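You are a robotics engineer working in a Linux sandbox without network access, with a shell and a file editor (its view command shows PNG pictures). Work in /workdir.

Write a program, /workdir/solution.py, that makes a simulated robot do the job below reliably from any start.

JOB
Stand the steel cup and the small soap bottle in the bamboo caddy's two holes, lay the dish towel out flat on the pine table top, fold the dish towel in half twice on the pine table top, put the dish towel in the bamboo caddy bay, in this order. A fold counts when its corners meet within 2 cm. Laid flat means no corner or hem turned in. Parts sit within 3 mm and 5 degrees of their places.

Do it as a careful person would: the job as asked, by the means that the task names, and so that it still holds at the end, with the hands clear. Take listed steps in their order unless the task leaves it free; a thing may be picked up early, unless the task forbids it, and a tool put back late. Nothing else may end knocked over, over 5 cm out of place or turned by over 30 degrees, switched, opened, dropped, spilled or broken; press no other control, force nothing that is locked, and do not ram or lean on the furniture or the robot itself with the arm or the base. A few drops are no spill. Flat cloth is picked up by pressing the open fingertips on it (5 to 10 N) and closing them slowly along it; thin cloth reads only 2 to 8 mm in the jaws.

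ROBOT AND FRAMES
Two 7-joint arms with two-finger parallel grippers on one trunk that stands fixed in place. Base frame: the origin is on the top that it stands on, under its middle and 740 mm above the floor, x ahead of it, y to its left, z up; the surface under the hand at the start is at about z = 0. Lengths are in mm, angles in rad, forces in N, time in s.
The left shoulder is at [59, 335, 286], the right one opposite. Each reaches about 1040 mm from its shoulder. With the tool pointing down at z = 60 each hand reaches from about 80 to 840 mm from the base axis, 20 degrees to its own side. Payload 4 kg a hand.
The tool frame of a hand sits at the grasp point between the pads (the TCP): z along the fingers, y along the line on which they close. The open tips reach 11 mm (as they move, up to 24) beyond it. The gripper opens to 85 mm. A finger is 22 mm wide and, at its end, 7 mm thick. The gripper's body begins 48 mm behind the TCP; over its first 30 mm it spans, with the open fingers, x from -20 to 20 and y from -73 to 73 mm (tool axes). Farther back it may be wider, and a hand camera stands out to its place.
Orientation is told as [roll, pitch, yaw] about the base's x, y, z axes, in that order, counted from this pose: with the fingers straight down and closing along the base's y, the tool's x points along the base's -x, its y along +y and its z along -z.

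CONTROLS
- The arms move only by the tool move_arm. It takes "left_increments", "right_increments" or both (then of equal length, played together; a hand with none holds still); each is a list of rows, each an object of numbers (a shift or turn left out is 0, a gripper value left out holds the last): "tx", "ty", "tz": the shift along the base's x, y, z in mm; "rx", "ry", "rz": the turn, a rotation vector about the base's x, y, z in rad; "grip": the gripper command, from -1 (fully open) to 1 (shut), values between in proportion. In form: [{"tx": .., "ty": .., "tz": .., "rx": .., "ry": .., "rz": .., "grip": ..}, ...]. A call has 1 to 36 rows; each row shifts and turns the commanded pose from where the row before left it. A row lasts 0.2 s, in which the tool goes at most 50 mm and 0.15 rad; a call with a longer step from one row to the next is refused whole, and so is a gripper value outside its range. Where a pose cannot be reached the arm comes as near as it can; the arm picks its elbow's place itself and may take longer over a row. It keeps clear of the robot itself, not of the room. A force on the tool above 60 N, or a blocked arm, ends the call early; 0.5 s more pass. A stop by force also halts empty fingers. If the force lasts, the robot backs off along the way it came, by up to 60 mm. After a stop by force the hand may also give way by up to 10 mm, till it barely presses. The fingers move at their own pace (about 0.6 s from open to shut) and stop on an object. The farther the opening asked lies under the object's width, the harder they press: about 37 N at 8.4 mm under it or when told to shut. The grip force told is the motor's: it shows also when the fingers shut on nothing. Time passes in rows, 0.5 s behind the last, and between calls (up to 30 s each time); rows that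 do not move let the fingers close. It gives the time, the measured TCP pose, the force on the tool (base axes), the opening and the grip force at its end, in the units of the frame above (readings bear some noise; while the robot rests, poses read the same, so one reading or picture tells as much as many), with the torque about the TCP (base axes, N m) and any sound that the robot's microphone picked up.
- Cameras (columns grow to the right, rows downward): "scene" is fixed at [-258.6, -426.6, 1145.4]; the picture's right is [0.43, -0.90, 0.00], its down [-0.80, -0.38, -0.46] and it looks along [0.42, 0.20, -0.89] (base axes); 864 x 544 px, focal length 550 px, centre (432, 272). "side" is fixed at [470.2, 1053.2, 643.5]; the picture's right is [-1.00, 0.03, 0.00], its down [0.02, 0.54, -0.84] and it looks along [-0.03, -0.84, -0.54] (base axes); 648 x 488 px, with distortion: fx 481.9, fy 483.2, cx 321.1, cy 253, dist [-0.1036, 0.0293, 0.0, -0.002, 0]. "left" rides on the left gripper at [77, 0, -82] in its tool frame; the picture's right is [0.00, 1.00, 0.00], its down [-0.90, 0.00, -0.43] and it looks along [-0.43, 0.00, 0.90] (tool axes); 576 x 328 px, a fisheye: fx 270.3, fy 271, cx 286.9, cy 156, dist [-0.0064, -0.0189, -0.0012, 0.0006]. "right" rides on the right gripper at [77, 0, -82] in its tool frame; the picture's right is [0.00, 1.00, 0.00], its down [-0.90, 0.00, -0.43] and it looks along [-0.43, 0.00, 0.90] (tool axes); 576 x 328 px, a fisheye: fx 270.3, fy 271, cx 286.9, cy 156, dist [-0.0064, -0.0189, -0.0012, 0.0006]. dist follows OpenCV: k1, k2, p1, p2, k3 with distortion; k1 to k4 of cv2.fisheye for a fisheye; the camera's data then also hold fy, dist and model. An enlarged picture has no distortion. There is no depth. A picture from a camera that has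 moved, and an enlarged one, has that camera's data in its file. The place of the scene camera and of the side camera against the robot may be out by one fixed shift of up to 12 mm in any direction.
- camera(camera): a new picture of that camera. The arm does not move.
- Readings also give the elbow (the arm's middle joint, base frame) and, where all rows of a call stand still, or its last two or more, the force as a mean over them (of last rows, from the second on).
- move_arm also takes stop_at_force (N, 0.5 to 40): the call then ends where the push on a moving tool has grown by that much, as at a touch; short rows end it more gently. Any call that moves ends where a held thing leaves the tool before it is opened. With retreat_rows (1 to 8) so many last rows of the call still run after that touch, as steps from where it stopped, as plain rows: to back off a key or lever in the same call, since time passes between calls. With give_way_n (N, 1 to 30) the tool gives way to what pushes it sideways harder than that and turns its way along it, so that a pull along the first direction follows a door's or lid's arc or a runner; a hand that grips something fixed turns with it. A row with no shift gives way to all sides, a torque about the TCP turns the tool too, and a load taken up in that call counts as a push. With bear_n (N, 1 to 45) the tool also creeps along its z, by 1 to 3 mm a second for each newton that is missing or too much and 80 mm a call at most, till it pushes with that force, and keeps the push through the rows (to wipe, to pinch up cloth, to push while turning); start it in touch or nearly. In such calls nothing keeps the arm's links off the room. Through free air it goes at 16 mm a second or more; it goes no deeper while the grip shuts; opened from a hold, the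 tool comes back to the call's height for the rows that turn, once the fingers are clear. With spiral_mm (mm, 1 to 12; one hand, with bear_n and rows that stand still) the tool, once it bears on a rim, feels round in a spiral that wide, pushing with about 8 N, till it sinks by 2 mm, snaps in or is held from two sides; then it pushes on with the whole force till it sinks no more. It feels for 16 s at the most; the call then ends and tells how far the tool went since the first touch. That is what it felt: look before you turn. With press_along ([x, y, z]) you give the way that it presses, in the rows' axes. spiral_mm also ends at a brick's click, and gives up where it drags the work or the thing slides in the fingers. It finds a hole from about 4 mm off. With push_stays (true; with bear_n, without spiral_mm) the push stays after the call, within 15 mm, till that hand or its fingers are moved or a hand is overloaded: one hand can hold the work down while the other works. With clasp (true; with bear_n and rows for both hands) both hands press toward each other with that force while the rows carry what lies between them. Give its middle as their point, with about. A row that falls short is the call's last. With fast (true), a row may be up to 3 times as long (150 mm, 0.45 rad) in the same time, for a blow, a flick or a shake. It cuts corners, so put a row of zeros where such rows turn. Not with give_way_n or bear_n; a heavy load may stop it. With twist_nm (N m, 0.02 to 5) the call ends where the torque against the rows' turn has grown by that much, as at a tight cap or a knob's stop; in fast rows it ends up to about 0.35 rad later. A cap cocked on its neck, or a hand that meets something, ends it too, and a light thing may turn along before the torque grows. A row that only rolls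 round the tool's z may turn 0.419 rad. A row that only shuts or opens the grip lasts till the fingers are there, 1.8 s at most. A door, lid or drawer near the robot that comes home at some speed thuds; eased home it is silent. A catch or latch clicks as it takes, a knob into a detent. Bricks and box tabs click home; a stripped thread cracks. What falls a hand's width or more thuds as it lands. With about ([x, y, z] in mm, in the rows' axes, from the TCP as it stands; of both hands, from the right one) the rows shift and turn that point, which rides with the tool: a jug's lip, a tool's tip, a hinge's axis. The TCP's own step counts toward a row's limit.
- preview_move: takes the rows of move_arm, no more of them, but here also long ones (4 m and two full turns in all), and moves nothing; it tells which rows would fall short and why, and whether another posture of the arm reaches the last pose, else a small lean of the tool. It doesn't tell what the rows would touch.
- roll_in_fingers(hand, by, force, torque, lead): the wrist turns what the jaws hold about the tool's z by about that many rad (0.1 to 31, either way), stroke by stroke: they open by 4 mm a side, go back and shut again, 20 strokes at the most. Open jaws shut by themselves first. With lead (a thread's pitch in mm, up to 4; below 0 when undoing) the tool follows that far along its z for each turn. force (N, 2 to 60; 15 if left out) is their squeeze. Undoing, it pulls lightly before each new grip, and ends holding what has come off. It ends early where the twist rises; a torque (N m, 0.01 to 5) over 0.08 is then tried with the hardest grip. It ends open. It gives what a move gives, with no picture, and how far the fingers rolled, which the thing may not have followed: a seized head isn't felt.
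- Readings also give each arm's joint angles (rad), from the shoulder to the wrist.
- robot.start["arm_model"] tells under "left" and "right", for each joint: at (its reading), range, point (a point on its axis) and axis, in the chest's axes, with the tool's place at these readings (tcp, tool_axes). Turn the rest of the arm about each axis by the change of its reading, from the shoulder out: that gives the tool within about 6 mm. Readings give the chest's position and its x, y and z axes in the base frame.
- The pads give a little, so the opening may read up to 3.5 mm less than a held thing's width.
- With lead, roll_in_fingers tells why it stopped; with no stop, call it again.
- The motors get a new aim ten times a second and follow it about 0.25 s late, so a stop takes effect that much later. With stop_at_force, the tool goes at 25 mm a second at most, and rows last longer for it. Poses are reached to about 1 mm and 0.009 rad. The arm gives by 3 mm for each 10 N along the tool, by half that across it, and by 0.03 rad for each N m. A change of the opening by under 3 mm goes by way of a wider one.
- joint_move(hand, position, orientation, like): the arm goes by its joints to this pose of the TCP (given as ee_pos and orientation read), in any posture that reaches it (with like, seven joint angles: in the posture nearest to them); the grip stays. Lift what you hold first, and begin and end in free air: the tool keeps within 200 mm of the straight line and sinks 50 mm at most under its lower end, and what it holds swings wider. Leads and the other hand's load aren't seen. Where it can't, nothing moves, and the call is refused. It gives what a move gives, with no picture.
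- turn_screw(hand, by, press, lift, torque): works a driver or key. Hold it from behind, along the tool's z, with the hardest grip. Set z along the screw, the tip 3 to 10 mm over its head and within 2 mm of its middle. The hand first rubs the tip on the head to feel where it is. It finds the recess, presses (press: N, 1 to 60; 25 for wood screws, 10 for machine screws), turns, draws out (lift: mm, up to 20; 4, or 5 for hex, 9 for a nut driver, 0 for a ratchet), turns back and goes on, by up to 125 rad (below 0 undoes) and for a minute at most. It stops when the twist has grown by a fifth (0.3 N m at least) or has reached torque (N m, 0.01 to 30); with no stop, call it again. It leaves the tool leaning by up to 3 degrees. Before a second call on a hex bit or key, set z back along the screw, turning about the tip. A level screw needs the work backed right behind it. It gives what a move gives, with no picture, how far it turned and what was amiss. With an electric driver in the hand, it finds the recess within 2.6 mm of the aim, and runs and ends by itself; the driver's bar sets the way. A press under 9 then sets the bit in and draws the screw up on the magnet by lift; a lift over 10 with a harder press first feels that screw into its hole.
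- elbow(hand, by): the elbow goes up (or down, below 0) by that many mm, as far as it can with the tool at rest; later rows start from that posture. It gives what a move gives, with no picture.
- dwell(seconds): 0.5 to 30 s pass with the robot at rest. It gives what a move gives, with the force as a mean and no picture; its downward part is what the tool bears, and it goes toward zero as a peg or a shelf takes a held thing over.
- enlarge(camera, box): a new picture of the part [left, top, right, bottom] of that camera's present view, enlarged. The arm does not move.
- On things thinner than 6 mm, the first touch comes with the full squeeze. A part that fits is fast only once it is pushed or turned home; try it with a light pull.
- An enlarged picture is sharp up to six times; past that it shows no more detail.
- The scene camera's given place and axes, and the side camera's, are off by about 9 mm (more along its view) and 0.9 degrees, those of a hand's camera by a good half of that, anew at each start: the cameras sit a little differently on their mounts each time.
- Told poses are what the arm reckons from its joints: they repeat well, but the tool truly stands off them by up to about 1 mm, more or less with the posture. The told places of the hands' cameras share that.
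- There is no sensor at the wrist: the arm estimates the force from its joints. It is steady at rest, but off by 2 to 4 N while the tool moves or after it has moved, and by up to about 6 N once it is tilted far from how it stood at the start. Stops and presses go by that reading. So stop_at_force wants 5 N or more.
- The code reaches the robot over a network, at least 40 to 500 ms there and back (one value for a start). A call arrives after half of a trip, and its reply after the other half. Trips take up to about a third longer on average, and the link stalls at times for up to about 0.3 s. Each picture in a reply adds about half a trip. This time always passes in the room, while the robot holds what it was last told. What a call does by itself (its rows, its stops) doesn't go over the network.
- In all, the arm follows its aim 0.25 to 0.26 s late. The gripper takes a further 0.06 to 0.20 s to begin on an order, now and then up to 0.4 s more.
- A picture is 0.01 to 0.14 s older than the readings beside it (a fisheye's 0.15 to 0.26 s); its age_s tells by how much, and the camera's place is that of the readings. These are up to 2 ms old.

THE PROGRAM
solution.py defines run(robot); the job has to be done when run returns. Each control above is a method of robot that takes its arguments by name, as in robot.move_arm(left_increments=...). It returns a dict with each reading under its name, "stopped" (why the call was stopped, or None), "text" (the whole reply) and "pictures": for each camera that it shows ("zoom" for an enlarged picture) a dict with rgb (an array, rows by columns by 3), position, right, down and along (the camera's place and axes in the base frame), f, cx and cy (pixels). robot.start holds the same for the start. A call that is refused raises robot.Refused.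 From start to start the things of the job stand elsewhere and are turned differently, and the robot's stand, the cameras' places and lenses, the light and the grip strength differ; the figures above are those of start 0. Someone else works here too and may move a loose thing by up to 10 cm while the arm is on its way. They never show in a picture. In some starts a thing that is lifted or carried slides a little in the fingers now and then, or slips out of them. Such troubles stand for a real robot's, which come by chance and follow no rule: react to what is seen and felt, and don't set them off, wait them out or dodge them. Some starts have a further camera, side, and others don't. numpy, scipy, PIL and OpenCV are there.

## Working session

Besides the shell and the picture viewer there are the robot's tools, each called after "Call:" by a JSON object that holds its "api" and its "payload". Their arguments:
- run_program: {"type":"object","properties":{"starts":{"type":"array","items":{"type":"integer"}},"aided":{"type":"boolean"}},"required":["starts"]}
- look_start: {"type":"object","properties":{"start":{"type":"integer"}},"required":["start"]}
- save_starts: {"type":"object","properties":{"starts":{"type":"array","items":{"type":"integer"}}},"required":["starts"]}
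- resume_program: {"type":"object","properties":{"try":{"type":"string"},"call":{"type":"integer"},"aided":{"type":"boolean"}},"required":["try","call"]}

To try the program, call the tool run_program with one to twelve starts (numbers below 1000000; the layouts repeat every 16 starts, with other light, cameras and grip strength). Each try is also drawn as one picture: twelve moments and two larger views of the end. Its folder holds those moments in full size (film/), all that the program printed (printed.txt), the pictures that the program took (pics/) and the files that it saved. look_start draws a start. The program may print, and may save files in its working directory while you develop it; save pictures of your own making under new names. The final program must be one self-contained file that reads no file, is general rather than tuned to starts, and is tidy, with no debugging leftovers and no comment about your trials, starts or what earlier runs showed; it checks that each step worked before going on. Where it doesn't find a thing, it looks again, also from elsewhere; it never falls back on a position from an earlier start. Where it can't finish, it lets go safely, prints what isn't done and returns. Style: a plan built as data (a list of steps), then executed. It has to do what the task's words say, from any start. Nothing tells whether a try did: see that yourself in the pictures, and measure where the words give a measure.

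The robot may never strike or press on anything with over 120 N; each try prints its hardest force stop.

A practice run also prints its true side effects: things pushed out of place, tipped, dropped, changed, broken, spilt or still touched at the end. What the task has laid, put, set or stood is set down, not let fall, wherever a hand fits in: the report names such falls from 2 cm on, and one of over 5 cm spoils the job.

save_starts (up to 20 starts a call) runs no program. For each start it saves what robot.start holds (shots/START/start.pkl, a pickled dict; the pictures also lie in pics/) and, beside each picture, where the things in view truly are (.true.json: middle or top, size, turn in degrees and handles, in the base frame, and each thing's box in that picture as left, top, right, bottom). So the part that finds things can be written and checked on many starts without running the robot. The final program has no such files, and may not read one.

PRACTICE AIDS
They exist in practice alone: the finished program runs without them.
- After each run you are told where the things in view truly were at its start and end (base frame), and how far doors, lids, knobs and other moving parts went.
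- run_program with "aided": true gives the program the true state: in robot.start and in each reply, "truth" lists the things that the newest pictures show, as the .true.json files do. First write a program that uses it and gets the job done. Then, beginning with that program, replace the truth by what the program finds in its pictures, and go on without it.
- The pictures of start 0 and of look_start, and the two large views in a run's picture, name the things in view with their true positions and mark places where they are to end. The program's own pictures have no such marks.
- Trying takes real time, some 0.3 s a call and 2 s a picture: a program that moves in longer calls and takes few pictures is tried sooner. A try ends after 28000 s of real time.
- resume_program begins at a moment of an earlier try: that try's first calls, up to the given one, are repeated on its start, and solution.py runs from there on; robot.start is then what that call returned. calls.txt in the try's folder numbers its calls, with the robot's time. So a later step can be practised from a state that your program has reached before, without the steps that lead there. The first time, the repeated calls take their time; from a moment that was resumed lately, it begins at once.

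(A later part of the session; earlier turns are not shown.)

```bash
cd /workdir; cat dev/p2_view.py dev/p3_find.py
```

```text
# ---------------------------------------------------------------- cameras

CAMERA_PLACE = np.array([76.8, 0.0, -81.6])
CAMERA_TILT = 0.4455
CAMERA_AXES = np.array([[0, 1, 0], [-np.cos(CAMERA_TILT), 0, -np.sin(CAMERA_TILT)],
                        [-np.sin(CAMERA_TILT), 0, np.cos(CAMERA_TILT)]])


class View:
    """A picture and its camera; `offset` is the camera's shift and turn on its mount."""

    def __init__(self, picture, offset=None, gap=None):
        self.rgb = np.asarray(picture["rgb"], np.float32)
        self.focal = np.array([picture["f"], picture.get("fy", picture["f"])])
        self.centre = np.array([picture["cx"], picture["cy"]]) - 0.5
        self.model, self.lens = picture.get("model"), picture.get("dist")
        axes = np.array([picture["right"], picture["down"], picture["along"]], float)
        self.told = np.array(picture["position"], float), Rotation.from_matrix(axes).as_matrix()
        self.gap = gap
        self.mount(np.zeros(6) if offset is None else offset)

    def mount(self, offset):
        position, axes = self.told
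        self.position, self.axes = position + offset[:3] @ axes, turn(offset[3:]) @ axes

    def from_tool(self, points):
        position, axes = self.told
        return position + (points - CAMERA_PLACE) @ CAMERA_AXES.T @ axes

    def pixels(self, points):
        local = (points - self.position) @ self.axes.T
        flat = local[..., :2] / np.maximum(local[..., 2:], 1e-3)
        radius = np.maximum(np.linalg.norm(flat, axis=-1, keepdims=True), 1e-9)
        if self.model == "fisheye":
            angle = np.minimum(np.arctan(radius), 1.3)
            flat = flat / radius * angle * np.polyval([*self.lens[::-1], 1], angle ** 2)
            flat = np.where(angle < 1.02, flat, 9.0)
        elif self.model == "radial":
            flat = flat * np.polyval([self.lens[1], self.lens[0], 1], np.minimum(radius, 1.2) ** 2)
        return self.centre + self.focal * flat

    def rays(self, pixels):
        flat = (np.asarray(pixels, float) - self.centre) / self.focal
        if self.model == "fisheye":
            radius = np.maximum(np.linalg.norm(flat, axis=-1, keepdims=True), 1e-9)
            angle = radius
            for _ in range(5):
                angle = radius / np.polyval([*self.lens[::-1], 1], angle ** 2)
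            flat = flat / radius * np.tan(np.minimum(angle, 1.4))
        return unit(np.concatenate([flat, np.ones_like(flat[..., :1])], axis=-1) @ self.axes)

    def on_level(self, pixels, z):
        rays = self.rays(pixels)
        return self.position + rays * (z - self.position[2]) / np.minimum(rays[..., 2:], -1e-3)

    def at_height(self, xy, seen_at, z):
        """Where a point that was taken to be at the height `seen_at` lies if it is at z."""
        share = (self.position[2] - z) / (self.position[2] - seen_at)
        return self.position[:2] + (xy - self.position[:2]) * share

    def free(self):
        """The pixels that the camera's own hand does not hide."""
        mask = np.ones(self.rgb.shape[:2], np.uint8)
        if self.gap is not None:
            half = self.gap / 2
            tip = tip_reach(self.gap)
            for side in (-1, 1):
                finger = [[x * width, side * (half + y), tip + z] for x in (-1, 1) for width, y, z in
                          ((7, -1, 1), (9.5, 8, 0.5), (12, -1, -6), (12, 9, -5), (12, 16, -18), (12, -1, -42))]
                linkage = [[x, side * y, z] for x in (-22, 18) for y, z in
                           ((half + 1, tip - 36), (half + 30, tip - 34), (75, -60), (6, -75), (75, -80))]
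                body = [[x, side * y, z] for x in (-38, 20) for y in (0, 32) for z in (-46, -90)]
                for part in (finger, linkage, body):
                    corners = np.clip(self.pixels(self.from_tool(np.array(part, float))), -3000, 3000)
                    cv2.fillConvexPoly(mask, cv2.convexHull(corners.astype(np.int32)), 0)
        return mask.astype(np.float32)

    def read(self, image, points):
        """The image's values at points of the room; zero outside of it."""
        return read_pixels(image, self.pixels(points))


def read_pixels(image, pixels):
    flat = pixels.reshape(-1, 2).astype(np.float32)
    padded = np.pad(flat, ((0, -len(flat) % 1024), (0, 0))).reshape(-1, 1024, 2)
    values = cv2.remap(image, padded, None, cv2.INTER_LINEAR)
    return values.reshape(-1, *image.shape[2:])[:len(flat)].reshape(pixels.shape[:-1] + image.shape[2:])


class Grid:
    """A map of the table; rows run along x and columns along y."""

    def __init__(self, low, high, step):
        self.low, self.step = np.array(low, float), step
        self.xy = np.stack(np.meshgrid(*[np.arange(a, b, step) for a, b in zip(low, high)], indexing="ij"), axis=-1)

    def level(self, z):
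        return np.concatenate([self.xy, np.full_like(self.xy[..., :1], z)], axis=-1)

    def read(self, image, xy):
        return read_pixels(image, ((xy - self.low) / self.step)[..., ::-1])

    def place(self, index):
        return self.low + np.array(index, float) * self.step

    def peak(self, score):
        index = np.unravel_index(np.argmax(score), score.shape)
        return self.place(index), float(score[index])


def blur(image, sigma):
    return cv2.GaussianBlur(image, (0, 0), sigma)


def ramp(values, low, high):
    return np.clip((values - low) / (high - low), 0, 1).astype(np.float32)


def tints(rgb, sigma=0.8):
    """Per pixel: how yellow and how strong its colour is beside the wood's (0 and 1), and its brightness."""
    logs = np.log(blur(rgb, sigma) + 5)
    green_red, green_blue = logs[..., 1] - logs[..., 0], logs[..., 1] - logs[..., 2]
    wood = (green_red < -0.25) & (green_blue > 0.3) & (green_blue < 0.9) & (logs[..., 0] > 4.3)
    if wood.mean() < 0.02:
        usual = -0.38, 0.55, 4.7
    else:
        usual = np.median(green_red[wood]), np.median(green_blue[wood]), np.median(logs[..., 1][wood])
    return (green_red - usual[0] + 0.62 * (green_blue - usual[1]),
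            (green_blue - green_red) / (usual[1] - usual[0]), np.exp(logs[..., 1] - usual[2]))


def line_points(a, b, count):
    """Points of an edge, and its direction at each."""
    a, b = np.array(a, float), np.array(b, float)
    return np.linspace(a, b, count), np.tile(unit(b - a), (count, 1))


def ring_points(middle, radius, z, count=40):
    around = toward(np.linspace(0, 2 * np.pi, count, endpoint=False)).T
    return np.c_[middle + radius * around, np.full(count, z)], np.c_[-around[:, 1], around[:, 0], np.zeros(count)]


def join(edges):
    return tuple(np.concatenate(part) for part in zip(*edges))


def edge_normals(view, points, tangents):
    pixels = view.pixels(points)
    along = unit(view.pixels(points + 0.5 * tangents) - pixels)
    return pixels, np.stack([-along[..., 1], along[..., 0]], axis=-1)


def fit_edges(view, image, model, start, spreads, reaches, least_step, free=None):
    """Fits a model's edges to steps in an image that fall toward the right of each edge as pictured.

    Gives the model's figures and the share of its edge points that met such a step.
    """
    figures, share = np.array(start, float), 0.0
    for reach in reaches:
        pixels, normals = edge_normals(view, *model(figures))
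        offsets = np.arange(-reach - 1, reach + 1.01, 0.25)
        places = pixels[:, None] + normals[:, None] * offsets[:, None]
        profile = read_pixels(image, places)
        steps = profile[:, :-8] - profile[:, 8:]
        best = np.argmax(steps * (1 - 0.3 * np.abs(offsets[4:-4]) / reach), axis=1)
        window = np.abs(np.arange(steps.shape[1]) - best[:, None]) <= 4
        top = steps[np.arange(len(best)), best]
        weights = np.maximum(steps - 0.6 * top[:, None], 0) * window + 1e-9
        found = pixels + normals * ((weights @ offsets[4:-4]) / weights.sum(axis=1))[:, None]
        visible = read_pixels(np.ones_like(image) if free is None else free, places).min(axis=1) > 0.99
        good = visible & (top > least_step)
        if good.sum() < 8:
            return figures, 0.0

        def misses(trial):
            off = ((view.pixels(model(trial)[0]) - found) * normals).sum(axis=1)
            return np.r_[off[good], (trial - start) / spreads]

        figures = least_squares(misses, figures, loss="cauchy", f_scale=max(0.5, reach / 5), x_scale=spreads).x
        share = (np.abs(misses(figures)[:good.sum()]) < 1).sum() / max(visible.sum(), len(visible) / 2)
    return figures, share


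def pad_outline(gap):
    """The edges of both open finger pads that stand out against the table, in the tool's frame."""
    edges = []
    for side in (-1, 1):
        inner, outer = side * (gap / 2 + 0.3), side * (gap / 2 + 7.5)
        for a, b, count in (([11, outer, -4], [11, outer, 5], 8),
                            ([9.2, outer - side, 10], [9.2, inner + 2 * side, 10], 10),
                            ([5, inner, 11], [-5, inner, 11], 12),
                            ([-11, inner, 3], [-11, inner, -23], 24)):
            edges.append(line_points(*((a, b) if side < 0 else (b, a)), count))
    return join(edges)


def mount_offset(view):
    """How a hand's camera sits on its mount, from where the open fingers show; None if they do not."""
    image = np.log(np.maximum(blur(2 * view.rgb[..., 0] - view.rgb[..., 2], 0.7), 0) + 60)
    points, tangents = pad_outline(view.gap)
    points, tangents = view.from_tool(points), view.from_tool(points + tangents) - view.from_tool(points)
    view.mount(np.zeros(6))
    shifts = np.array(list(product(np.arange(-15, 15.1, 1.0), repeat=3)))
    scores = []
    for part in np.array_split(shifts, 16):
        pixels, normals = edge_normals(view, points - (part @ view.axes)[:, None], tangents)
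        contrast = read_pixels(image, pixels - 2 * normals) - read_pixels(image, pixels + 2 * normals)
        scores.append(np.minimum(contrast, 0.6).mean(axis=1))

    def model(figures):
        view.mount(np.r_[figures[:3], 0, 0, figures[3]])
        return points, tangents

    start = np.r_[shifts[np.argmax(np.concatenate(scores))], 0]
    figures, share = fit_edges(view, image, model, start, np.array([8, 8, 8, 0.01]), (4, 2, 1.5), 0.12)
    return np.r_[figures[:3], 0, 0, figures[3]] if share > 0.7 else None
# ---------------------------------------------------------------- finding the room and the rigid things

TABLE_MAP, TABLE_SIZE = ((-150, -950), (900, 800)), (793.0, 1211.0)
CADDY_HALF, CADDY_TOP, CADDY_FLOOR = np.array([168.0, 103.0]), 40.0, 6.0
BAY_MIDDLE, BAY_HALF = np.array([36.0, 0.0]), np.array([123.0, 95.0])


@dataclass(frozen=True)
class Vessel:
    """A round thing with a hole of its own, given in the caddy's axes.

    `rings` (radius, height) enclose its top, which looks dark in the mix of colours `shade`.
    """
    name: str
    radius: float
    height: float
    grip_height: float
    hole: tuple
    hole_radius: float
    rings: tuple
    shade: tuple


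CUP = Vessel("steel cup", 27.5, 85.0, 70.0, (-128.0, 50.0), 28.5, ((27.5, 85.0),), (1.5, 0.0, -0.9))
BOTTLE = Vessel("soap bottle", 21.0, 118.0, 76.0, (-128.0, -45.0), 22.0,
                ((21.0, 73.0), (21.0, 80.0), (16.5, 89.0), (11.5, 107.0), (7.0, 116.5)), (0.0, 0.6, 0.4))


@dataclass
class Caddy:
    middle: np.ndarray
    yaw: float

    def place(self, local):
        axis = toward(self.yaw)
        return self.middle + np.asarray(local, float) @ np.array([axis, across(axis)])

    def outline(self, empty):
        """The rims of the empty holes and the edges of the top, each with its darker side on the right."""
        edges = []
        for vessel in empty:
            points, tangents = ring_points(self.place(vessel.hole), vessel.hole_radius, CADDY_TOP)
            edges.append((points, -tangents))
        corners = self.place(CADDY_HALF * [[1, 1], [-1, 1], [-1, -1], [1, -1], [1, 1]])
        for a, b in zip(corners, corners[1:]):
            edges.append(line_points(at(a + 0.03 * (b - a), CADDY_TOP), at(b - 0.03 * (b - a), CADDY_TOP), 20))
        return join(edges)


def wall_shade(yellow, strength):
    return ramp(yellow, 0.12, 0.18) * ramp(strength, 0.6, 0.45)


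def find_walls(views):
    """Where the table meets the wall ahead and the wall on the right; None for one that does not show."""
    grid = Grid(*TABLE_MAP, 4.0)
    ahead, beside = 0, 0
    for view, weight in views:
        yellow, strength, _ = tints(view.rgb)
        wood = view.read(ramp(strength, 0.5, 0.7) * ramp(yellow, 0.2, 0.14) * view.free(), grid.level(0))
        wall = view.read(wall_shade(yellow, strength) * view.free(), grid.level(0))
        for cells in (1, 2, 4, 7):
            ahead = ahead + weight * (np.roll(wood, cells, 0) * np.roll(wall, -cells, 0)).sum(axis=1)
            beside = beside + weight * (np.roll(wood, -cells, 1) * np.roll(wall, cells, 1)).sum(axis=0)
    ahead, beside = ndimage.gaussian_filter1d(ahead, 1), ndimage.gaussian_filter1d(beside, 1)
    corner = grid.place([np.argmax(ahead), np.argmax(beside)])
    return [float(c) if votes.max() > 12 else None for c, votes in zip(corner, (ahead, beside))]


def find_caddy(views, yaw=None):
    """The caddy's rough place from its paler wood and its two dark holes, near a yaw if one is given; or None."""
    grid = Grid(*TABLE_MAP, 6.0)
    pale, dark, seen = np.zeros((3,) + grid.xy.shape[:2], np.float32)
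    for view in views:
        yellow, strength, bright = tints(view.rgb)
        wood = view.read(ramp(strength, 0.5, 0.65) * ramp(yellow, 0.3, 0.2) * view.free(), grid.level(CADDY_TOP))
        light = view.read(np.log(bright), grid.level(CADDY_TOP))
        around = blur(light * wood, 4) / (blur(wood, 4) + 1e-3)
        pale += wood * view.read(2 * ramp(yellow, 0.02, 0.07) - 1, grid.level(CADDY_TOP))
        dark += wood * np.clip((around - light) / 0.25, -1, 1)
        seen += wood
    pale, dark = pale / np.maximum(seen, 1), dark / np.maximum(seen, 1)
    offsets = Grid((-222, -222), (223, 223), grid.step).xy
    best = (0.0, None)
    for yaw in np.radians(np.arange(0, 360, 5)) if yaw is None else yaw + np.radians(np.arange(-60, 61, 5)):
        local = offsets @ np.array([toward(yaw), across(toward(yaw))]).T
        out = (np.abs(local) - CADDY_HALF).max(axis=-1)
        shape = np.where(out < 0, 0.4 + 0.6 * (out > -30), -1.0 * (out < 30))
        holes = sum(np.linalg.norm(local - v.hole, axis=-1) < v.hole_radius for v in (CUP, BOTTLE))
        score = (cv2.filter2D(pale, -1, shape / np.abs(shape).sum(), borderType=cv2.BORDER_CONSTANT)
                 + cv2.filter2D(dark, -1, 0.5 * holes / holes.sum(), borderType=cv2.BORDER_CONSTANT))
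        middle, value = grid.peak(score)
        if value > best[0]:
            best = (value, Caddy(middle, float(wrap(yaw))))
    return best[1] if best[0] > 0.45 else None


def fit_caddy(view, rough, empty):
    """The caddy's exact place from its edges, or None if they are not where they should be."""
    image = np.log(blur(view.rgb[..., 1], 0.7) + 10)
    figures, share = fit_edges(view, image, lambda f: Caddy(f[:2], f[2]).outline(empty),
                               np.r_[rough.middle, rough.yaw], np.array([30, 30, 0.2]), (14, 7, 3, 1.5), 0.06, view.free())
    return Caddy(figures[:2], float(figures[2])) if share > 0.55 else None


def disc(radius, step, inner=-1.0):
    reach = np.ceil(radius / step) * step
    away = np.linalg.norm(Grid((-reach, -reach), (reach + 1, reach + 1), step).xy, axis=-1)
    kernel = (away <= radius) & (away > inner)
    return kernel / kernel.sum()


def top_outline(view, vessel, place, foot):
    """The outline of a standing vessel's top as a camera sees it, with the top on its right."""
    points = np.concatenate([ring_points(place, radius, foot + z, 60)[0] for radius, z in vessel.rings])
    pixels = view.pixels(points)
    hull = cv2.convexHull(pixels.astype(np.float32), returnPoints=False)[:, 0]
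    hull = np.r_[hull, hull[0]]
    along = np.r_[0, np.cumsum(np.linalg.norm(np.diff(pixels[hull], axis=0), axis=1))]
    marks = np.linspace(0, along[-1], 48, endpoint=False)
    points = np.stack([np.interp(marks, along, axis) for axis in points[hull].T], axis=1)
    return points, unit(np.roll(points, -1, axis=0) - np.roll(points, 1, axis=0))


def fit_vessel(view, vessel, rough, reach, foot=0.0):
    """The exact place of a vessel that stands near the rough one; None if it does not show there."""
    shade = np.log(blur(view.rgb, 0.7) + 4) @ np.float32(vessel.shade)
    points, tangents = top_outline(view, vessel, rough, foot)
    shifts = Grid((-reach, -reach), (reach + 1, reach + 1), 0.75).level(0).reshape(-1, 3)
    pixels, normals = edge_normals(view, points + shifts[:, None], tangents)
    inner, outer = (read_pixels(shade, pixels + side * normals) for side in (3, -3))
    score = (ramp(outer - inner, 0.05, 0.55) * read_pixels(view.free(), pixels)).mean(axis=1)
    near = np.linalg.norm(shifts - shifts[np.argmax(score)], axis=1) < 3
    return rough + np.average(shifts[near, :2], axis=0, weights=score[near] ** 12) if score.max() > 0.65 else None


def find_vessel(view, vessel, room):
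    """Where the cup or the bottle stands on the table; None if it does not show."""
    grid = Grid((room.back - TABLE_SIZE[0], room.right), (room.back, room.right + TABLE_SIZE[1]), 3.0)
    yellow, strength, bright = tints(view.rgb)
    free = view.free()

    def share(image, z, radius, inner=-1.0):
        return cv2.filter2D(view.read(image * free, grid.level(z)), -1, disc(radius, grid.step, inner))

    if vessel is CUP:
        steel = ramp(strength, 0.55, 0.35) * (1 - wall_shade(yellow, strength))
        score = (share(steel, vessel.height, 24) * np.sqrt(np.abs(share(ramp(bright, 0.9, 0.65), vessel.height, 24)))
                 * share(1 - steel, vessel.height, 42, 32))
    else:
        amber = ramp(strength - 2 * yellow, 1.4, 1.7)
        score = (share(ramp(bright, 0.5, 0.35) * (1 - amber), vessel.height - 5, 8)
                 * np.minimum(share(amber, 82, 20, 12) / 0.45, 1))
    score = blur(score, 1.0)
    for _ in range(3):
        rough, value = grid.peak(score)
        place = fit_vessel(view, vessel, rough, 14) if value > 0.25 else None
        if place is not None:
            return place
        score[np.linalg.norm(grid.xy - rough, axis=-1) < 30] = 0
    return None
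```

```bash
cd /workdir; cat dev/p4_cloth.py dev/p5_eyes.py dev/p6_vessel.py
```

```text
# ---------------------------------------------------------------- seeing the towel

TOWEL_LENGTH, TOWEL_WIDTH = 411.0, 291.0
STRIPE_INSETS, STRIPE_HALF, STRIPE_PITCH = (21.0, 34.0), 7.0, 59.0


@dataclass
class Corner:
    """A corner of the towel; `long` and `short` run along its hems, and `blunt` of its point is missing."""
    p: np.ndarray
    long: np.ndarray
    short: np.ndarray
    score: float = 0.0
    blunt: float = 0.0
    sharp: float = 0.0


class Cloth:
    """The towel as seen from above: maps of where it is, and of its white stripes."""

    def __init__(self, views, room, z=2.0):
        self.grid = grid = Grid((60, room.right), (room.back + 12, room.right + 1260), 1.5)
        cover, white, core, weight = np.zeros((4,) + grid.xy.shape[:2], np.float32)
        for view in views:
            yellow, strength, _ = tints(view.rgb)
            free = view.read(cv2.erode(view.free(), np.ones((5, 5)), borderValue=0), grid.level(z))
            free = (free > 0.99) * np.maximum(-unit(grid.level(z) - view.position)[..., 2], 0) ** 4
            free = (free / np.maximum(view.position[2], 50) ** 2).astype(np.float32)
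            pale = ramp(strength, 0.75, 0.45)
            yellow = yellow + 0.15 * ramp(blur(view.rgb[..., 1], 0.8), 215, 240)
            cover += free * view.read(ramp(yellow - 0.02 - 0.16 * ramp(strength, 0.3, 1.1), -0.04, 0.08), grid.level(z))
            white += free * view.read(pale, grid.level(z))
            core += free * view.read(ramp(yellow, 0.25, 0.35) * (1 - pale), grid.level(z))
            weight += free
        self.seen = (weight > 0).astype(np.float32)
        cover, white, core = (layer / np.maximum(weight, 1e-12) for layer in (cover, white, core))
        core = ndimage.binary_opening(core > 0.5, np.ones((3, 3)))
        near = cv2.distanceTransform((~core).astype(np.uint8), cv2.DIST_L2, 3) * grid.step < 18
        labels, count = ndimage.label(ndimage.binary_opening((cover > 0.5) & near, np.ones((3, 3))))
        sizes = np.bincount(labels[core], minlength=count + 1)[1:]
        self.mask = ndimage.binary_fill_holes(labels == 1 + np.argmax(sizes)) if count else labels > 0
        self.area = self.mask.sum() * grid.step ** 2
        self.cover = np.where(ndimage.binary_erosion(self.mask, iterations=2), 1,
                              cover * ndimage.binary_dilation(self.mask, iterations=2)).astype(np.float32)
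        self.white = white * self.cover

    def middle(self):
        return self.grid.xy[self.mask].mean(axis=0)

    def outline(self):
        contour = max(cv2.findContours(self.mask.astype(np.uint8), cv2.RETR_EXTERNAL, cv2.CHAIN_APPROX_NONE)[0], key=len)
        return self.grid.place(contour[:, 0, ::-1])

    def cut_off(self):
        """The points of the outline beyond which nothing was seen."""
        outline = self.outline()
        inside = outline[:, 0] < self.grid.xy[-1, 0, 0] - 20
        return outline[inside & (self.grid.read(cv2.erode(self.seen, np.ones((7, 7))), outline) < 0.5)]

    def around(self, place, radius):
        return self.mask & (np.linalg.norm(self.grid.xy - place, axis=-1) < radius)

    def grain(self, region):
        """The direction in which the stripes mostly run in a region."""
        inside = region & ndimage.binary_erosion(self.mask, iterations=3)
        along_x, along_y = (slope[inside] for slope in np.gradient(blur(self.white, 1.5)))
        return across(toward(np.angle(((along_x + 1j * along_y) ** 2).sum()) / 2))

    def tips(self):
        """The pointed places of the outline, each taken for a corner."""
        outline, tips = self.outline(), []
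        crowd = self.grid.read(cv2.filter2D(self.cover, -1, disc(24, self.grid.step)), outline)
        pointed = (crowd < 0.42) & (crowd <= ndimage.minimum_filter1d(crowd, 25, mode="wrap"))
        for tip, share in sorted(zip(outline[pointed], crowd[pointed]), key=lambda pair: pair[1]):
            if all(dist(tip, other.p) > 25 for other in tips):
                near = self.around(tip, 50)
                inward, long = self.grid.xy[near].mean(axis=0) - tip, self.grain(near)
                long, short = (np.copysign(1, way @ inward) * way for way in (long, across(long)))
                corner = self.squared(tip, long, short)
                tips.append(corner if dist(corner.p, tip) < 25 else Corner(tip, long, short))
                tips[-1].sharp = float(0.42 - share)
        return tips

    def hems(self):
        """Pairs of tips, the left one first, each with a merit that tells how like the ends of a long hem they look."""
        found = []
        for pair in combinations(sorted(self.tips(), key=lambda tip: -tip.p[1]), 2):
            span = pair[1].p - pair[0].p
            excess, ends = np.linalg.norm(span) - TOWEL_LENGTH - 10, []
            merit = -max(excess / 17, -excess / 150)
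            for tip, long in zip(pair, (unit(span), -unit(span))):
                agrees = max(tip.long @ long, 0) ** 2
                merit += agrees * (1 + 3 * tip.score) + 3 * tip.sharp
                short = np.copysign(1, across(long) @ (tip.long + tip.short)) * across(long)
                ends.append(tip if agrees > 0.75 else Corner(tip.p, long, short))
            if np.linalg.norm(span) > 220:
                found.append((merit, ends))
        return found

    def sides(self):
        """The four outermost tips, as two pairs that share a long side, the nearer pair and the left tips first."""
        outline, long = self.outline(), self.grain(self.mask)
        long = long * np.sign(-long[1])
        return [[self.squared(outline[np.argmin(outline @ (along + short))], along, short) for along in (long, -long)]
                for short in (across(long), -across(long))]

    def squared(self, tip, long, short):
        """The corner in which the two edges beside a tip meet, scored by the stripes next to it."""
        outline, lines = self.outline(), []
        off = outline - tip
        for along, aside in ((long, short), (short, long)):
            points = outline[(off @ along > 24) & (off @ along < 85) & (np.abs(off @ aside) < 0.5 * (off @ along) + 8)]
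            if len(points) >= 10:
                line = cv2.fitLine(points.astype(np.float32), cv2.DIST_HUBER, 0, 0.01, 0.01)[:, 0].astype(float)
                lines.append((line[2:], line[:2] * np.sign(line[:2] @ along)))
        if len(lines) < 2 or abs(lines[0][1] @ lines[1][1]) > 0.6:
            return Corner(tip, long, short)
        (a, long), (b, short) = lines
        p = a + long * ((b - a) @ across(short)) / (long @ across(short))
        blunt = ((outline - p) @ unit(long + short))[np.linalg.norm(outline - p, axis=1) < 60].min(initial=60)
        score = max(self.striped(p, long, short, inset + shift, 112)
                    for inset in STRIPE_INSETS for shift in (-3, -1.5, 0, 1.5, 3))
        return Corner(p, long, short, score, float(blunt))

    def striped(self, p, long, short, inset, depth):
        """How well the stripes beside a corner match those of a hem that lies flat, from 0 to 1."""
        u, v = np.arange(14, 42, 3.0), np.arange(1, depth, 1.0)
        white = self.grid.read(self.white, p + u[:, None, None] * long + v[:, None] * short).mean(axis=0)
        wanted = np.abs((v - inset + STRIPE_PITCH / 2) % STRIPE_PITCH - STRIPE_PITCH / 2) < STRIPE_HALF
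        return float(np.minimum(white, wanted).sum() / np.maximum(white, wanted).sum())

    def edge_at(self, place, outward):
        """Where the outline crosses the line through a place, farthest in this direction."""
        outline = self.outline()
        off = outline - place
        return place + outward * (off @ outward)[np.abs(off @ across(outward)) < 10].max(initial=0.0)

    def shift_to(self, later, place, radius=45.0, most=14.0, stripes=False):
        """How the outline near a place, and the stripes if asked, have shifted in a later look; None if not found again."""
        if later.area < 300:
            return None
        shifts, misses = Grid((-most, -most), (most + 1, most + 1), 1.0).xy.reshape(-1, 2), []
        for then, now in ((self.mask, later.mask), (self.white > 0.5, later.white > 0.5))[:1 + stripes]:
            points = self.grid.xy[then ^ ndimage.binary_erosion(then)]
            points = points[np.linalg.norm(points - place, axis=1) < radius]
            points = points[later.grid.read(cv2.erode(later.seen, np.ones((9, 9))), points) > 0.5]
            away = ndimage.distance_transform_edt(now == ndimage.binary_erosion(now), later.grid.step)
            misses += [later.grid.read(np.minimum(away, 8).astype(np.float32), point + shifts) for point in points]
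        if len(misses) < 12:
            return np.zeros(2)
        misses = np.mean(misses, axis=0) + 0.5 * np.linalg.norm(shifts, axis=1) / most
        return shifts[np.argmin(misses)] if misses.min() < 4.5 else None

    def box(self):
        """The middle, the length and the width of the smallest rectangle round the towel, and the direction of its length."""
        middle, size, angle = cv2.minAreaRect(self.outline().astype(np.float32))
        along = toward(np.radians(angle + 90 * (size[1] > size[0])))
        return np.array(middle), max(size), min(size), along * np.copysign(1, -along[1])
# ---------------------------------------------------------------- looking

HEADINGS = (0.0, 0.5, -0.5, 1.0, -1.0, 1.5, -1.5, 2.0, -2.0)


class Eyes:
    """Takes pictures with the hands' cameras."""

    def __init__(self, body):
        self.body = body
        self.offsets = {hand: [] for hand in HANDS}
        height, width = body.robot.start["pictures"]["left"]["rgb"].shape[:2]
        self.box = [(width - height) // 2, 0, (width + height) // 2, height]

    def picture(self, hand):
        body, offsets = self.body, self.offsets[hand]
        view = View(body.robot.enlarge(camera=hand, box=self.box)["pictures"]["zoom"], gap=body.gap(hand))
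        if len(offsets) < 3 and view.gap > FULL_GAP - 2:
            offset = mount_offset(view)
            if offset is not None:
                offsets.append(offset)
        view.mount(self.offset(hand))
        return view

    def first_views(self):
        """The hands' wide pictures from the start."""
        for hand in HANDS:
            self.picture(hand)
        return [View(self.body.robot.start["pictures"][hand], self.offset(hand), self.body.gap(hand)) for hand in HANDS]

    def offset(self, hand):
        return np.median(self.offsets[hand], axis=0) if self.offsets[hand] else np.zeros(6)

    def look_round(self, hand, spot, height):
        """A picture from above, taken from the side that leaves the arm most at ease."""
        shoulder = self.body.chains[hand].points[1, :2]
        headings = sorted(np.arange(-np.pi, np.pi, np.pi / 8),
                          key=lambda h: abs(dist(spot - (0.3 * height + 170) * toward(h), shoulder) - 430))
        return self.look(hand, spot, height, headings[:8])

    def look(self, hand, spot, height, headings=HEADINGS):
        """A picture from above, with the spot in the middle of what the fingers leave free."""
        def poses():
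            for tilt, z in ((0.0, height), (-0.25, height), (0.25, height), (0.0, 0.8 * height)):
                for heading in headings:
                    R = grip_frame(heading, CAMERA_TILT + tilt)
                    camera = at(spot - z * np.tan(0.29 + tilt) * toward(heading), z)
                    yield Pose(camera - R @ CAMERA_PLACE, R, FULL_GAP)

        if not self.body.go_to_any(hand, poses()):
            raise Trouble(f"the {hand} hand cannot look at {np.round(spot)}")
        return self.picture(hand)


SEARCH_SPOTS = ((-330, 230), (-600, 130), (-120, 170), (-480, 330), (-330, 520), (-680, 260), (-330, 90))


class Site:
    """What is known of the room, the caddy and the vessels; SEARCH_SPOTS count from the room's corner."""

    def __init__(self, body, eyes):
        self.body, self.eyes = body, eyes
        self.caddy, self.empty, self.views = None, [CUP, BOTTLE], []
        self.places, self.lost_near = {}, {}

    def survey(self):
        """Finds the walls, then the caddy and the vessels."""
        body = self.body
        if not self.views:
            self.views = [(view, 4) for view in self.eyes.first_views()]
        self.views.append((View(body.robot.camera(camera="scene")["pictures"]["scene"]), 0.4))
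        walls = find_walls(self.views)
        if None in walls:
            raise Trouble("the walls behind the table do not show")
        body.room = Room(walls[0] - 12, walls[1] + 15)
        for hand, chain in body.chains.items():
            body.room.put(hand + " pillar", chain.points[1], chain.points[1, 2] + 55, rounding=50)
        views = self.search(lambda: self.caddy and len(self.places) == 2)
        walls = find_walls(self.views + [(view, 8) for view in views])
        body.room.back, body.room.right = walls[0] - 8, walls[1] + 8
        self.inspect_caddy()

    def search(self, found, near=()):
        """Looks from place after place for the caddy and for the vessels that are missing, till `found()`."""
        room, views = self.body.room, []
        for spot in [*near, *(np.add(spot, (room.back, room.right)) for spot in SEARCH_SPOTS)]:
            try:
                views.append(self.eyes.look_round("right", spot, 360))
            except Trouble:
                continue
            for vessel in self.empty:
                place = None if vessel in self.places else find_vessel(views[-1], vessel, room)
                if place is not None:
                    self.note_vessel(vessel, place)
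            if not self.caddy:
                self.note_caddy(find_caddy(views))
            if found():
                return views
        missing = [vessel.name for vessel in self.empty if vessel not in self.places] + ["caddy"] * (not self.caddy)
        raise Trouble("not found: " + ", ".join(missing))

    def note_vessel(self, vessel, place, foot=0.0):
        if place is None:
            self.lost_near[vessel] = self.places.pop(vessel)
        else:
            self.places[vessel] = place
            self.body.room.put(vessel.name, place, foot + vessel.height, rounding=vessel.radius)

    def note_caddy(self, caddy):
        if caddy:
            self.caddy = caddy
            self.body.room.put("caddy", caddy.middle, CADDY_TOP, CADDY_HALF, toward(caddy.yaw))
            for vessel in {CUP, BOTTLE} - set(self.empty):
                self.note_vessel(vessel, caddy.place(vessel.hole), CADDY_FLOOR)

    def locate(self, vessel):
        if vessel not in self.places:
            self.search(lambda: vessel in self.places, [self.lost_near[vessel]])
            self.inspect_caddy()
        return self.places[vessel]

    def confirm_in_hole(self, vessel):
        """Looks whether a vessel stands in its hole."""
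        self.empty.remove(vessel)
        self.note_caddy(self.caddy)
        try:
            view, hole = self.inspect_caddy(), self.caddy.place(vessel.hole)
            seen = fit_vessel(view, vessel, hole, 9, CADDY_FLOOR)
            note("confirm", vessel.name, seen is not None and seen - hole)
            if seen is None or dist(seen, hole) > 6:
                raise Trouble(f"the {vessel.name} is not in its hole")
        except Trouble:
            self.empty.append(vessel)
            self.note_vessel(vessel, None)
            raise

    def inspect_caddy(self):
        """Takes the caddy's exact place afresh; gives the picture that shows it."""
        for local, height in (((-110, 0), 280), ((-40, 0), 380), ((-100, 0), 330), ((40, 0), 400)):
            view = self.eyes.look_round("right", self.caddy.place(local), height)
            caddy = fit_caddy(view, self.caddy, self.empty)
            if not caddy:
                self.note_caddy(find_caddy([view], None if len(self.empty) == 2 else self.caddy.yaw))
                caddy = fit_caddy(view, self.caddy, self.empty)
            if caddy:
                self.note_caddy(caddy)
                return view
        raise Trouble("the caddy's edges do not show")
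# ---------------------------------------------------------------- standing the cup and the bottle in the caddy

LOW_CARRY, SWUNG_CARRY, HIGH_CARRY, HOVER = 58.0, 74.0, 140.0, 38.0
LEANS = (0.0, 0.3, -0.3, 0.6, 0.9, -0.6)


@dataclass
class Hold:
    """How the hand stands to an upright vessel."""
    vessel: Vessel
    heading: float
    lean: float

    def pose(self, xy, foot, gap=None):
        return Pose(at(xy, foot + self.vessel.grip_height), grip_frame(self.heading, self.lean), gap)

    def over(self, xy, foot=0.0, gap=None):
        return self.pose(xy, foot + self.vessel.height - self.vessel.grip_height + HOVER, gap)

    def taking(self, xy, height=SWUNG_CARRY):
        return [self.over(xy, 0, FULL_GAP), self.pose(xy, 0), self.pose(xy, height, 0)]

    def placing(self, xy, height=SWUNG_CARRY):
        return [self.pose(xy, height, 0), self.pose(xy, CADDY_FLOOR),
                self.pose(xy, CADDY_FLOOR, 2 * self.vessel.radius + 16), self.over(xy, CADDY_FLOOR)]

    def load(self):
        """A ball round the vessel's lower part, in the tool's frame."""
        return np.r_[-(self.vessel.grip_height - 20) * grip_frame(0, self.lean)[2], self.vessel.radius + 7]


class Porter:
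    """Stands the vessels in their holes."""

    def __init__(self, site):
        self.site, self.body, self.eyes, self.hand = site, site.body, site.eyes, "right"

    def merit(self, path):
        return self.body.best_posture(self.hand, path[:1], path[1:])[0]

    def holds(self, vessel, lean, path):
        """The few holds with which the arm has most room for a path, each with its merit."""
        holds = [Hold(vessel, heading, lean) for heading in np.arange(-np.pi, np.pi, np.pi / 12)]
        rated = [(self.merit(path(hold)), hold) for hold in holds]
        rated.sort(key=lambda entry: abs(entry[1].heading + 0.4) - min(entry[0], 18))
        return [entry for entry in rated[:6] if entry[0] > 2]

    def arc(self, start, end, vessel):
        """A pose between two others, on an arc round the shoulder; None if the vessel would not pass there."""
        shoulder, between = self.body.chains[self.hand].points[1, :2], blend(start, end, 2)[0]
        radius = (dist(start.p[:2], shoulder) + dist(end.p[:2], shoulder)) / 2
        between.p[:2] = shoulder + radius * unit(between.p[:2] - shoulder)
        feet = np.array([[pose.p] for pose in densify([start, between, end], 15)])
        feet[..., 2] += vessel.radius - vessel.grip_height
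        return between if self.body.room.clearance(feet, np.array([vessel.radius]), vessel.name).min() > 10 else None

    def plan(self, vessel, place, hole):
        """The holds at both ends and the level way between them; no way where the arm has to change its posture."""
        best = (0, None)
        for lean in LEANS:
            pairs = list(product(self.holds(vessel, lean, lambda hold: hold.taking(place)),
                                 self.holds(vessel, lean, lambda hold: hold.placing(hole))))
            pairs.sort(key=lambda pair: abs(pair[0][1].heading - pair[1][1].heading))
            for (first_merit, first), (last_merit, last) in pairs[:8]:
                options = [(min(first_merit, last_merit, 18) / 2, (first, [], last))]
                for height in (LOW_CARRY, HIGH_CARRY):
                    taking, placing = first.taking(place, height), last.placing(hole, height)
                    between = self.arc(taking[-1], placing[0], vessel)
                    if between:
                        merit = self.merit([*taking, between, *placing])
                        options.append((merit, (first, [taking[-1], between, placing[0]], last)))
                        break
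                best = max(best, *options, key=lambda option: option[0])
                if best[0] >= 12:
                    return best[1]
        if best[1] is None:
            raise Trouble(f"the {vessel.name} is out of reach")
        return best[1]

    def stand(self, vessel):
        """Takes a vessel to its hole and looks whether it stands in it."""
        body, site = self.body, self.site
        place, hole = site.locate(vessel), site.caddy.place(vessel.hole)
        body.target = vessel.name
        first, way, last = self.plan(vessel, place, hole)
        try:
            place = self.grasp(first, place, [*way, *last.placing(hole)] if way else first.taking(place)[2:])
            self.carry(first, way, last, hole)
            self.insert(last, hole)
        except Trouble:
            if self.holds_fast(vessel) and dist(body.pose(self.hand).p, first.pose(place, 0).p) > 8:
                self.carry(last, [], first, place)
                body.move({self.hand: [first.pose(place, -8)]}, stride=5, stop_at_force=6)
            raise
        finally:
            self.let_go(first)
        site.confirm_in_hole(vessel)

    def holds_fast(self, vessel):
        return abs(self.body.gap(self.hand) - 2 * vessel.radius + 1) < 4

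    def grasp(self, hold, place, later):
        """Grips the vessel after a close look at it; gives its exact place."""
        body, hand, vessel = self.body, self.hand, hold.vessel
        body.reach(hand, [hold.over(place, 0, FULL_GAP)], [hold.pose(place, 0), *later])
        seen = fit_vessel(self.eyes.picture(hand), vessel, place, 24)
        self.site.note_vessel(vessel, seen)
        if seen is None or dist(seen, place) > 9:
            raise Trouble(f"the {vessel.name} has moved")
        body.move({hand: [hold.over(seen)]})
        stopped = body.move({hand: [hold.pose(seen, 0)]}, stride=10, stop_at_force=8)
        self.site.note_vessel(vessel, None)
        if stopped:
            raise Trouble(f"the hand met something on its way down to the {vessel.name}")
        body.set_gap([hand], 0)
        if not self.holds_fast(vessel):
            raise Trouble(f"the fingers missed the {vessel.name}")
        return seen

    def carry(self, first, way, last, goal):
        """Lifts the vessel and brings it over the goal, along the level way if there is one."""
        body, hand, vessel = self.body, self.hand, first.vessel
        body.move({hand: [body.pose(hand).at_height(way[0].p[2] if way else vessel.grip_height + SWUNG_CARRY)]}, stride=20)
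        if way:
            body.move({hand: way[1:]}, stride=30)
        else:
            body.chains[hand].load = first.load()
            body.reach(hand, [last.pose(goal, SWUNG_CARRY)], [last.pose(goal, LOW_CARRY)])
            body.chains[hand].load = NO_LOAD
        body.move({hand: [last.pose(goal, LOW_CARRY)]}, stride=25, rest=1)
        if not self.holds_fast(vessel):
            raise Trouble(f"the {vessel.name} slipped out")

    def insert(self, hold, hole):
        """Lowers the vessel till it touches, and feels for the hole if it stands on the rim."""
        body, hand = self.body, self.hand

        def on_rim():
            return body.pose(hand).p[2] - hold.vessel.grip_height > CADDY_TOP - 12

        body.move({hand: [hold.pose(hole, -4)]}, stride=5, stop_at_force=6)
        if on_rim():
            body.play({hand: [{"tx": 0.0}] * 3}, bear_n=8, spiral_mm=7, press_along=[0, 0, -1])
            body.move({hand: [body.pose(hand).at_height(hold.vessel.grip_height - 4)]}, stride=5, stop_at_force=6)
        if on_rim():
            raise Trouble(f"the {hold.vessel.name} does not go into its hole")

    def let_go(self, hold):
        """Opens the fingers and lifts them clear of the vessel."""
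        body, hand = self.body, self.hand
        body.chains[hand].load = NO_LOAD
        if body.gap(hand) < 2 * hold.vessel.radius + 10:
            body.set_gap([hand], 2 * hold.vessel.radius + 16)
        here = body.pose(hand)
        body.move({hand: [here.at_height(max(here.p[2], hold.over(here.p, CADDY_FLOOR).p[2]))]}, stride=20)
        body.set_gap([hand], FULL_GAP)
        body.target = None
```

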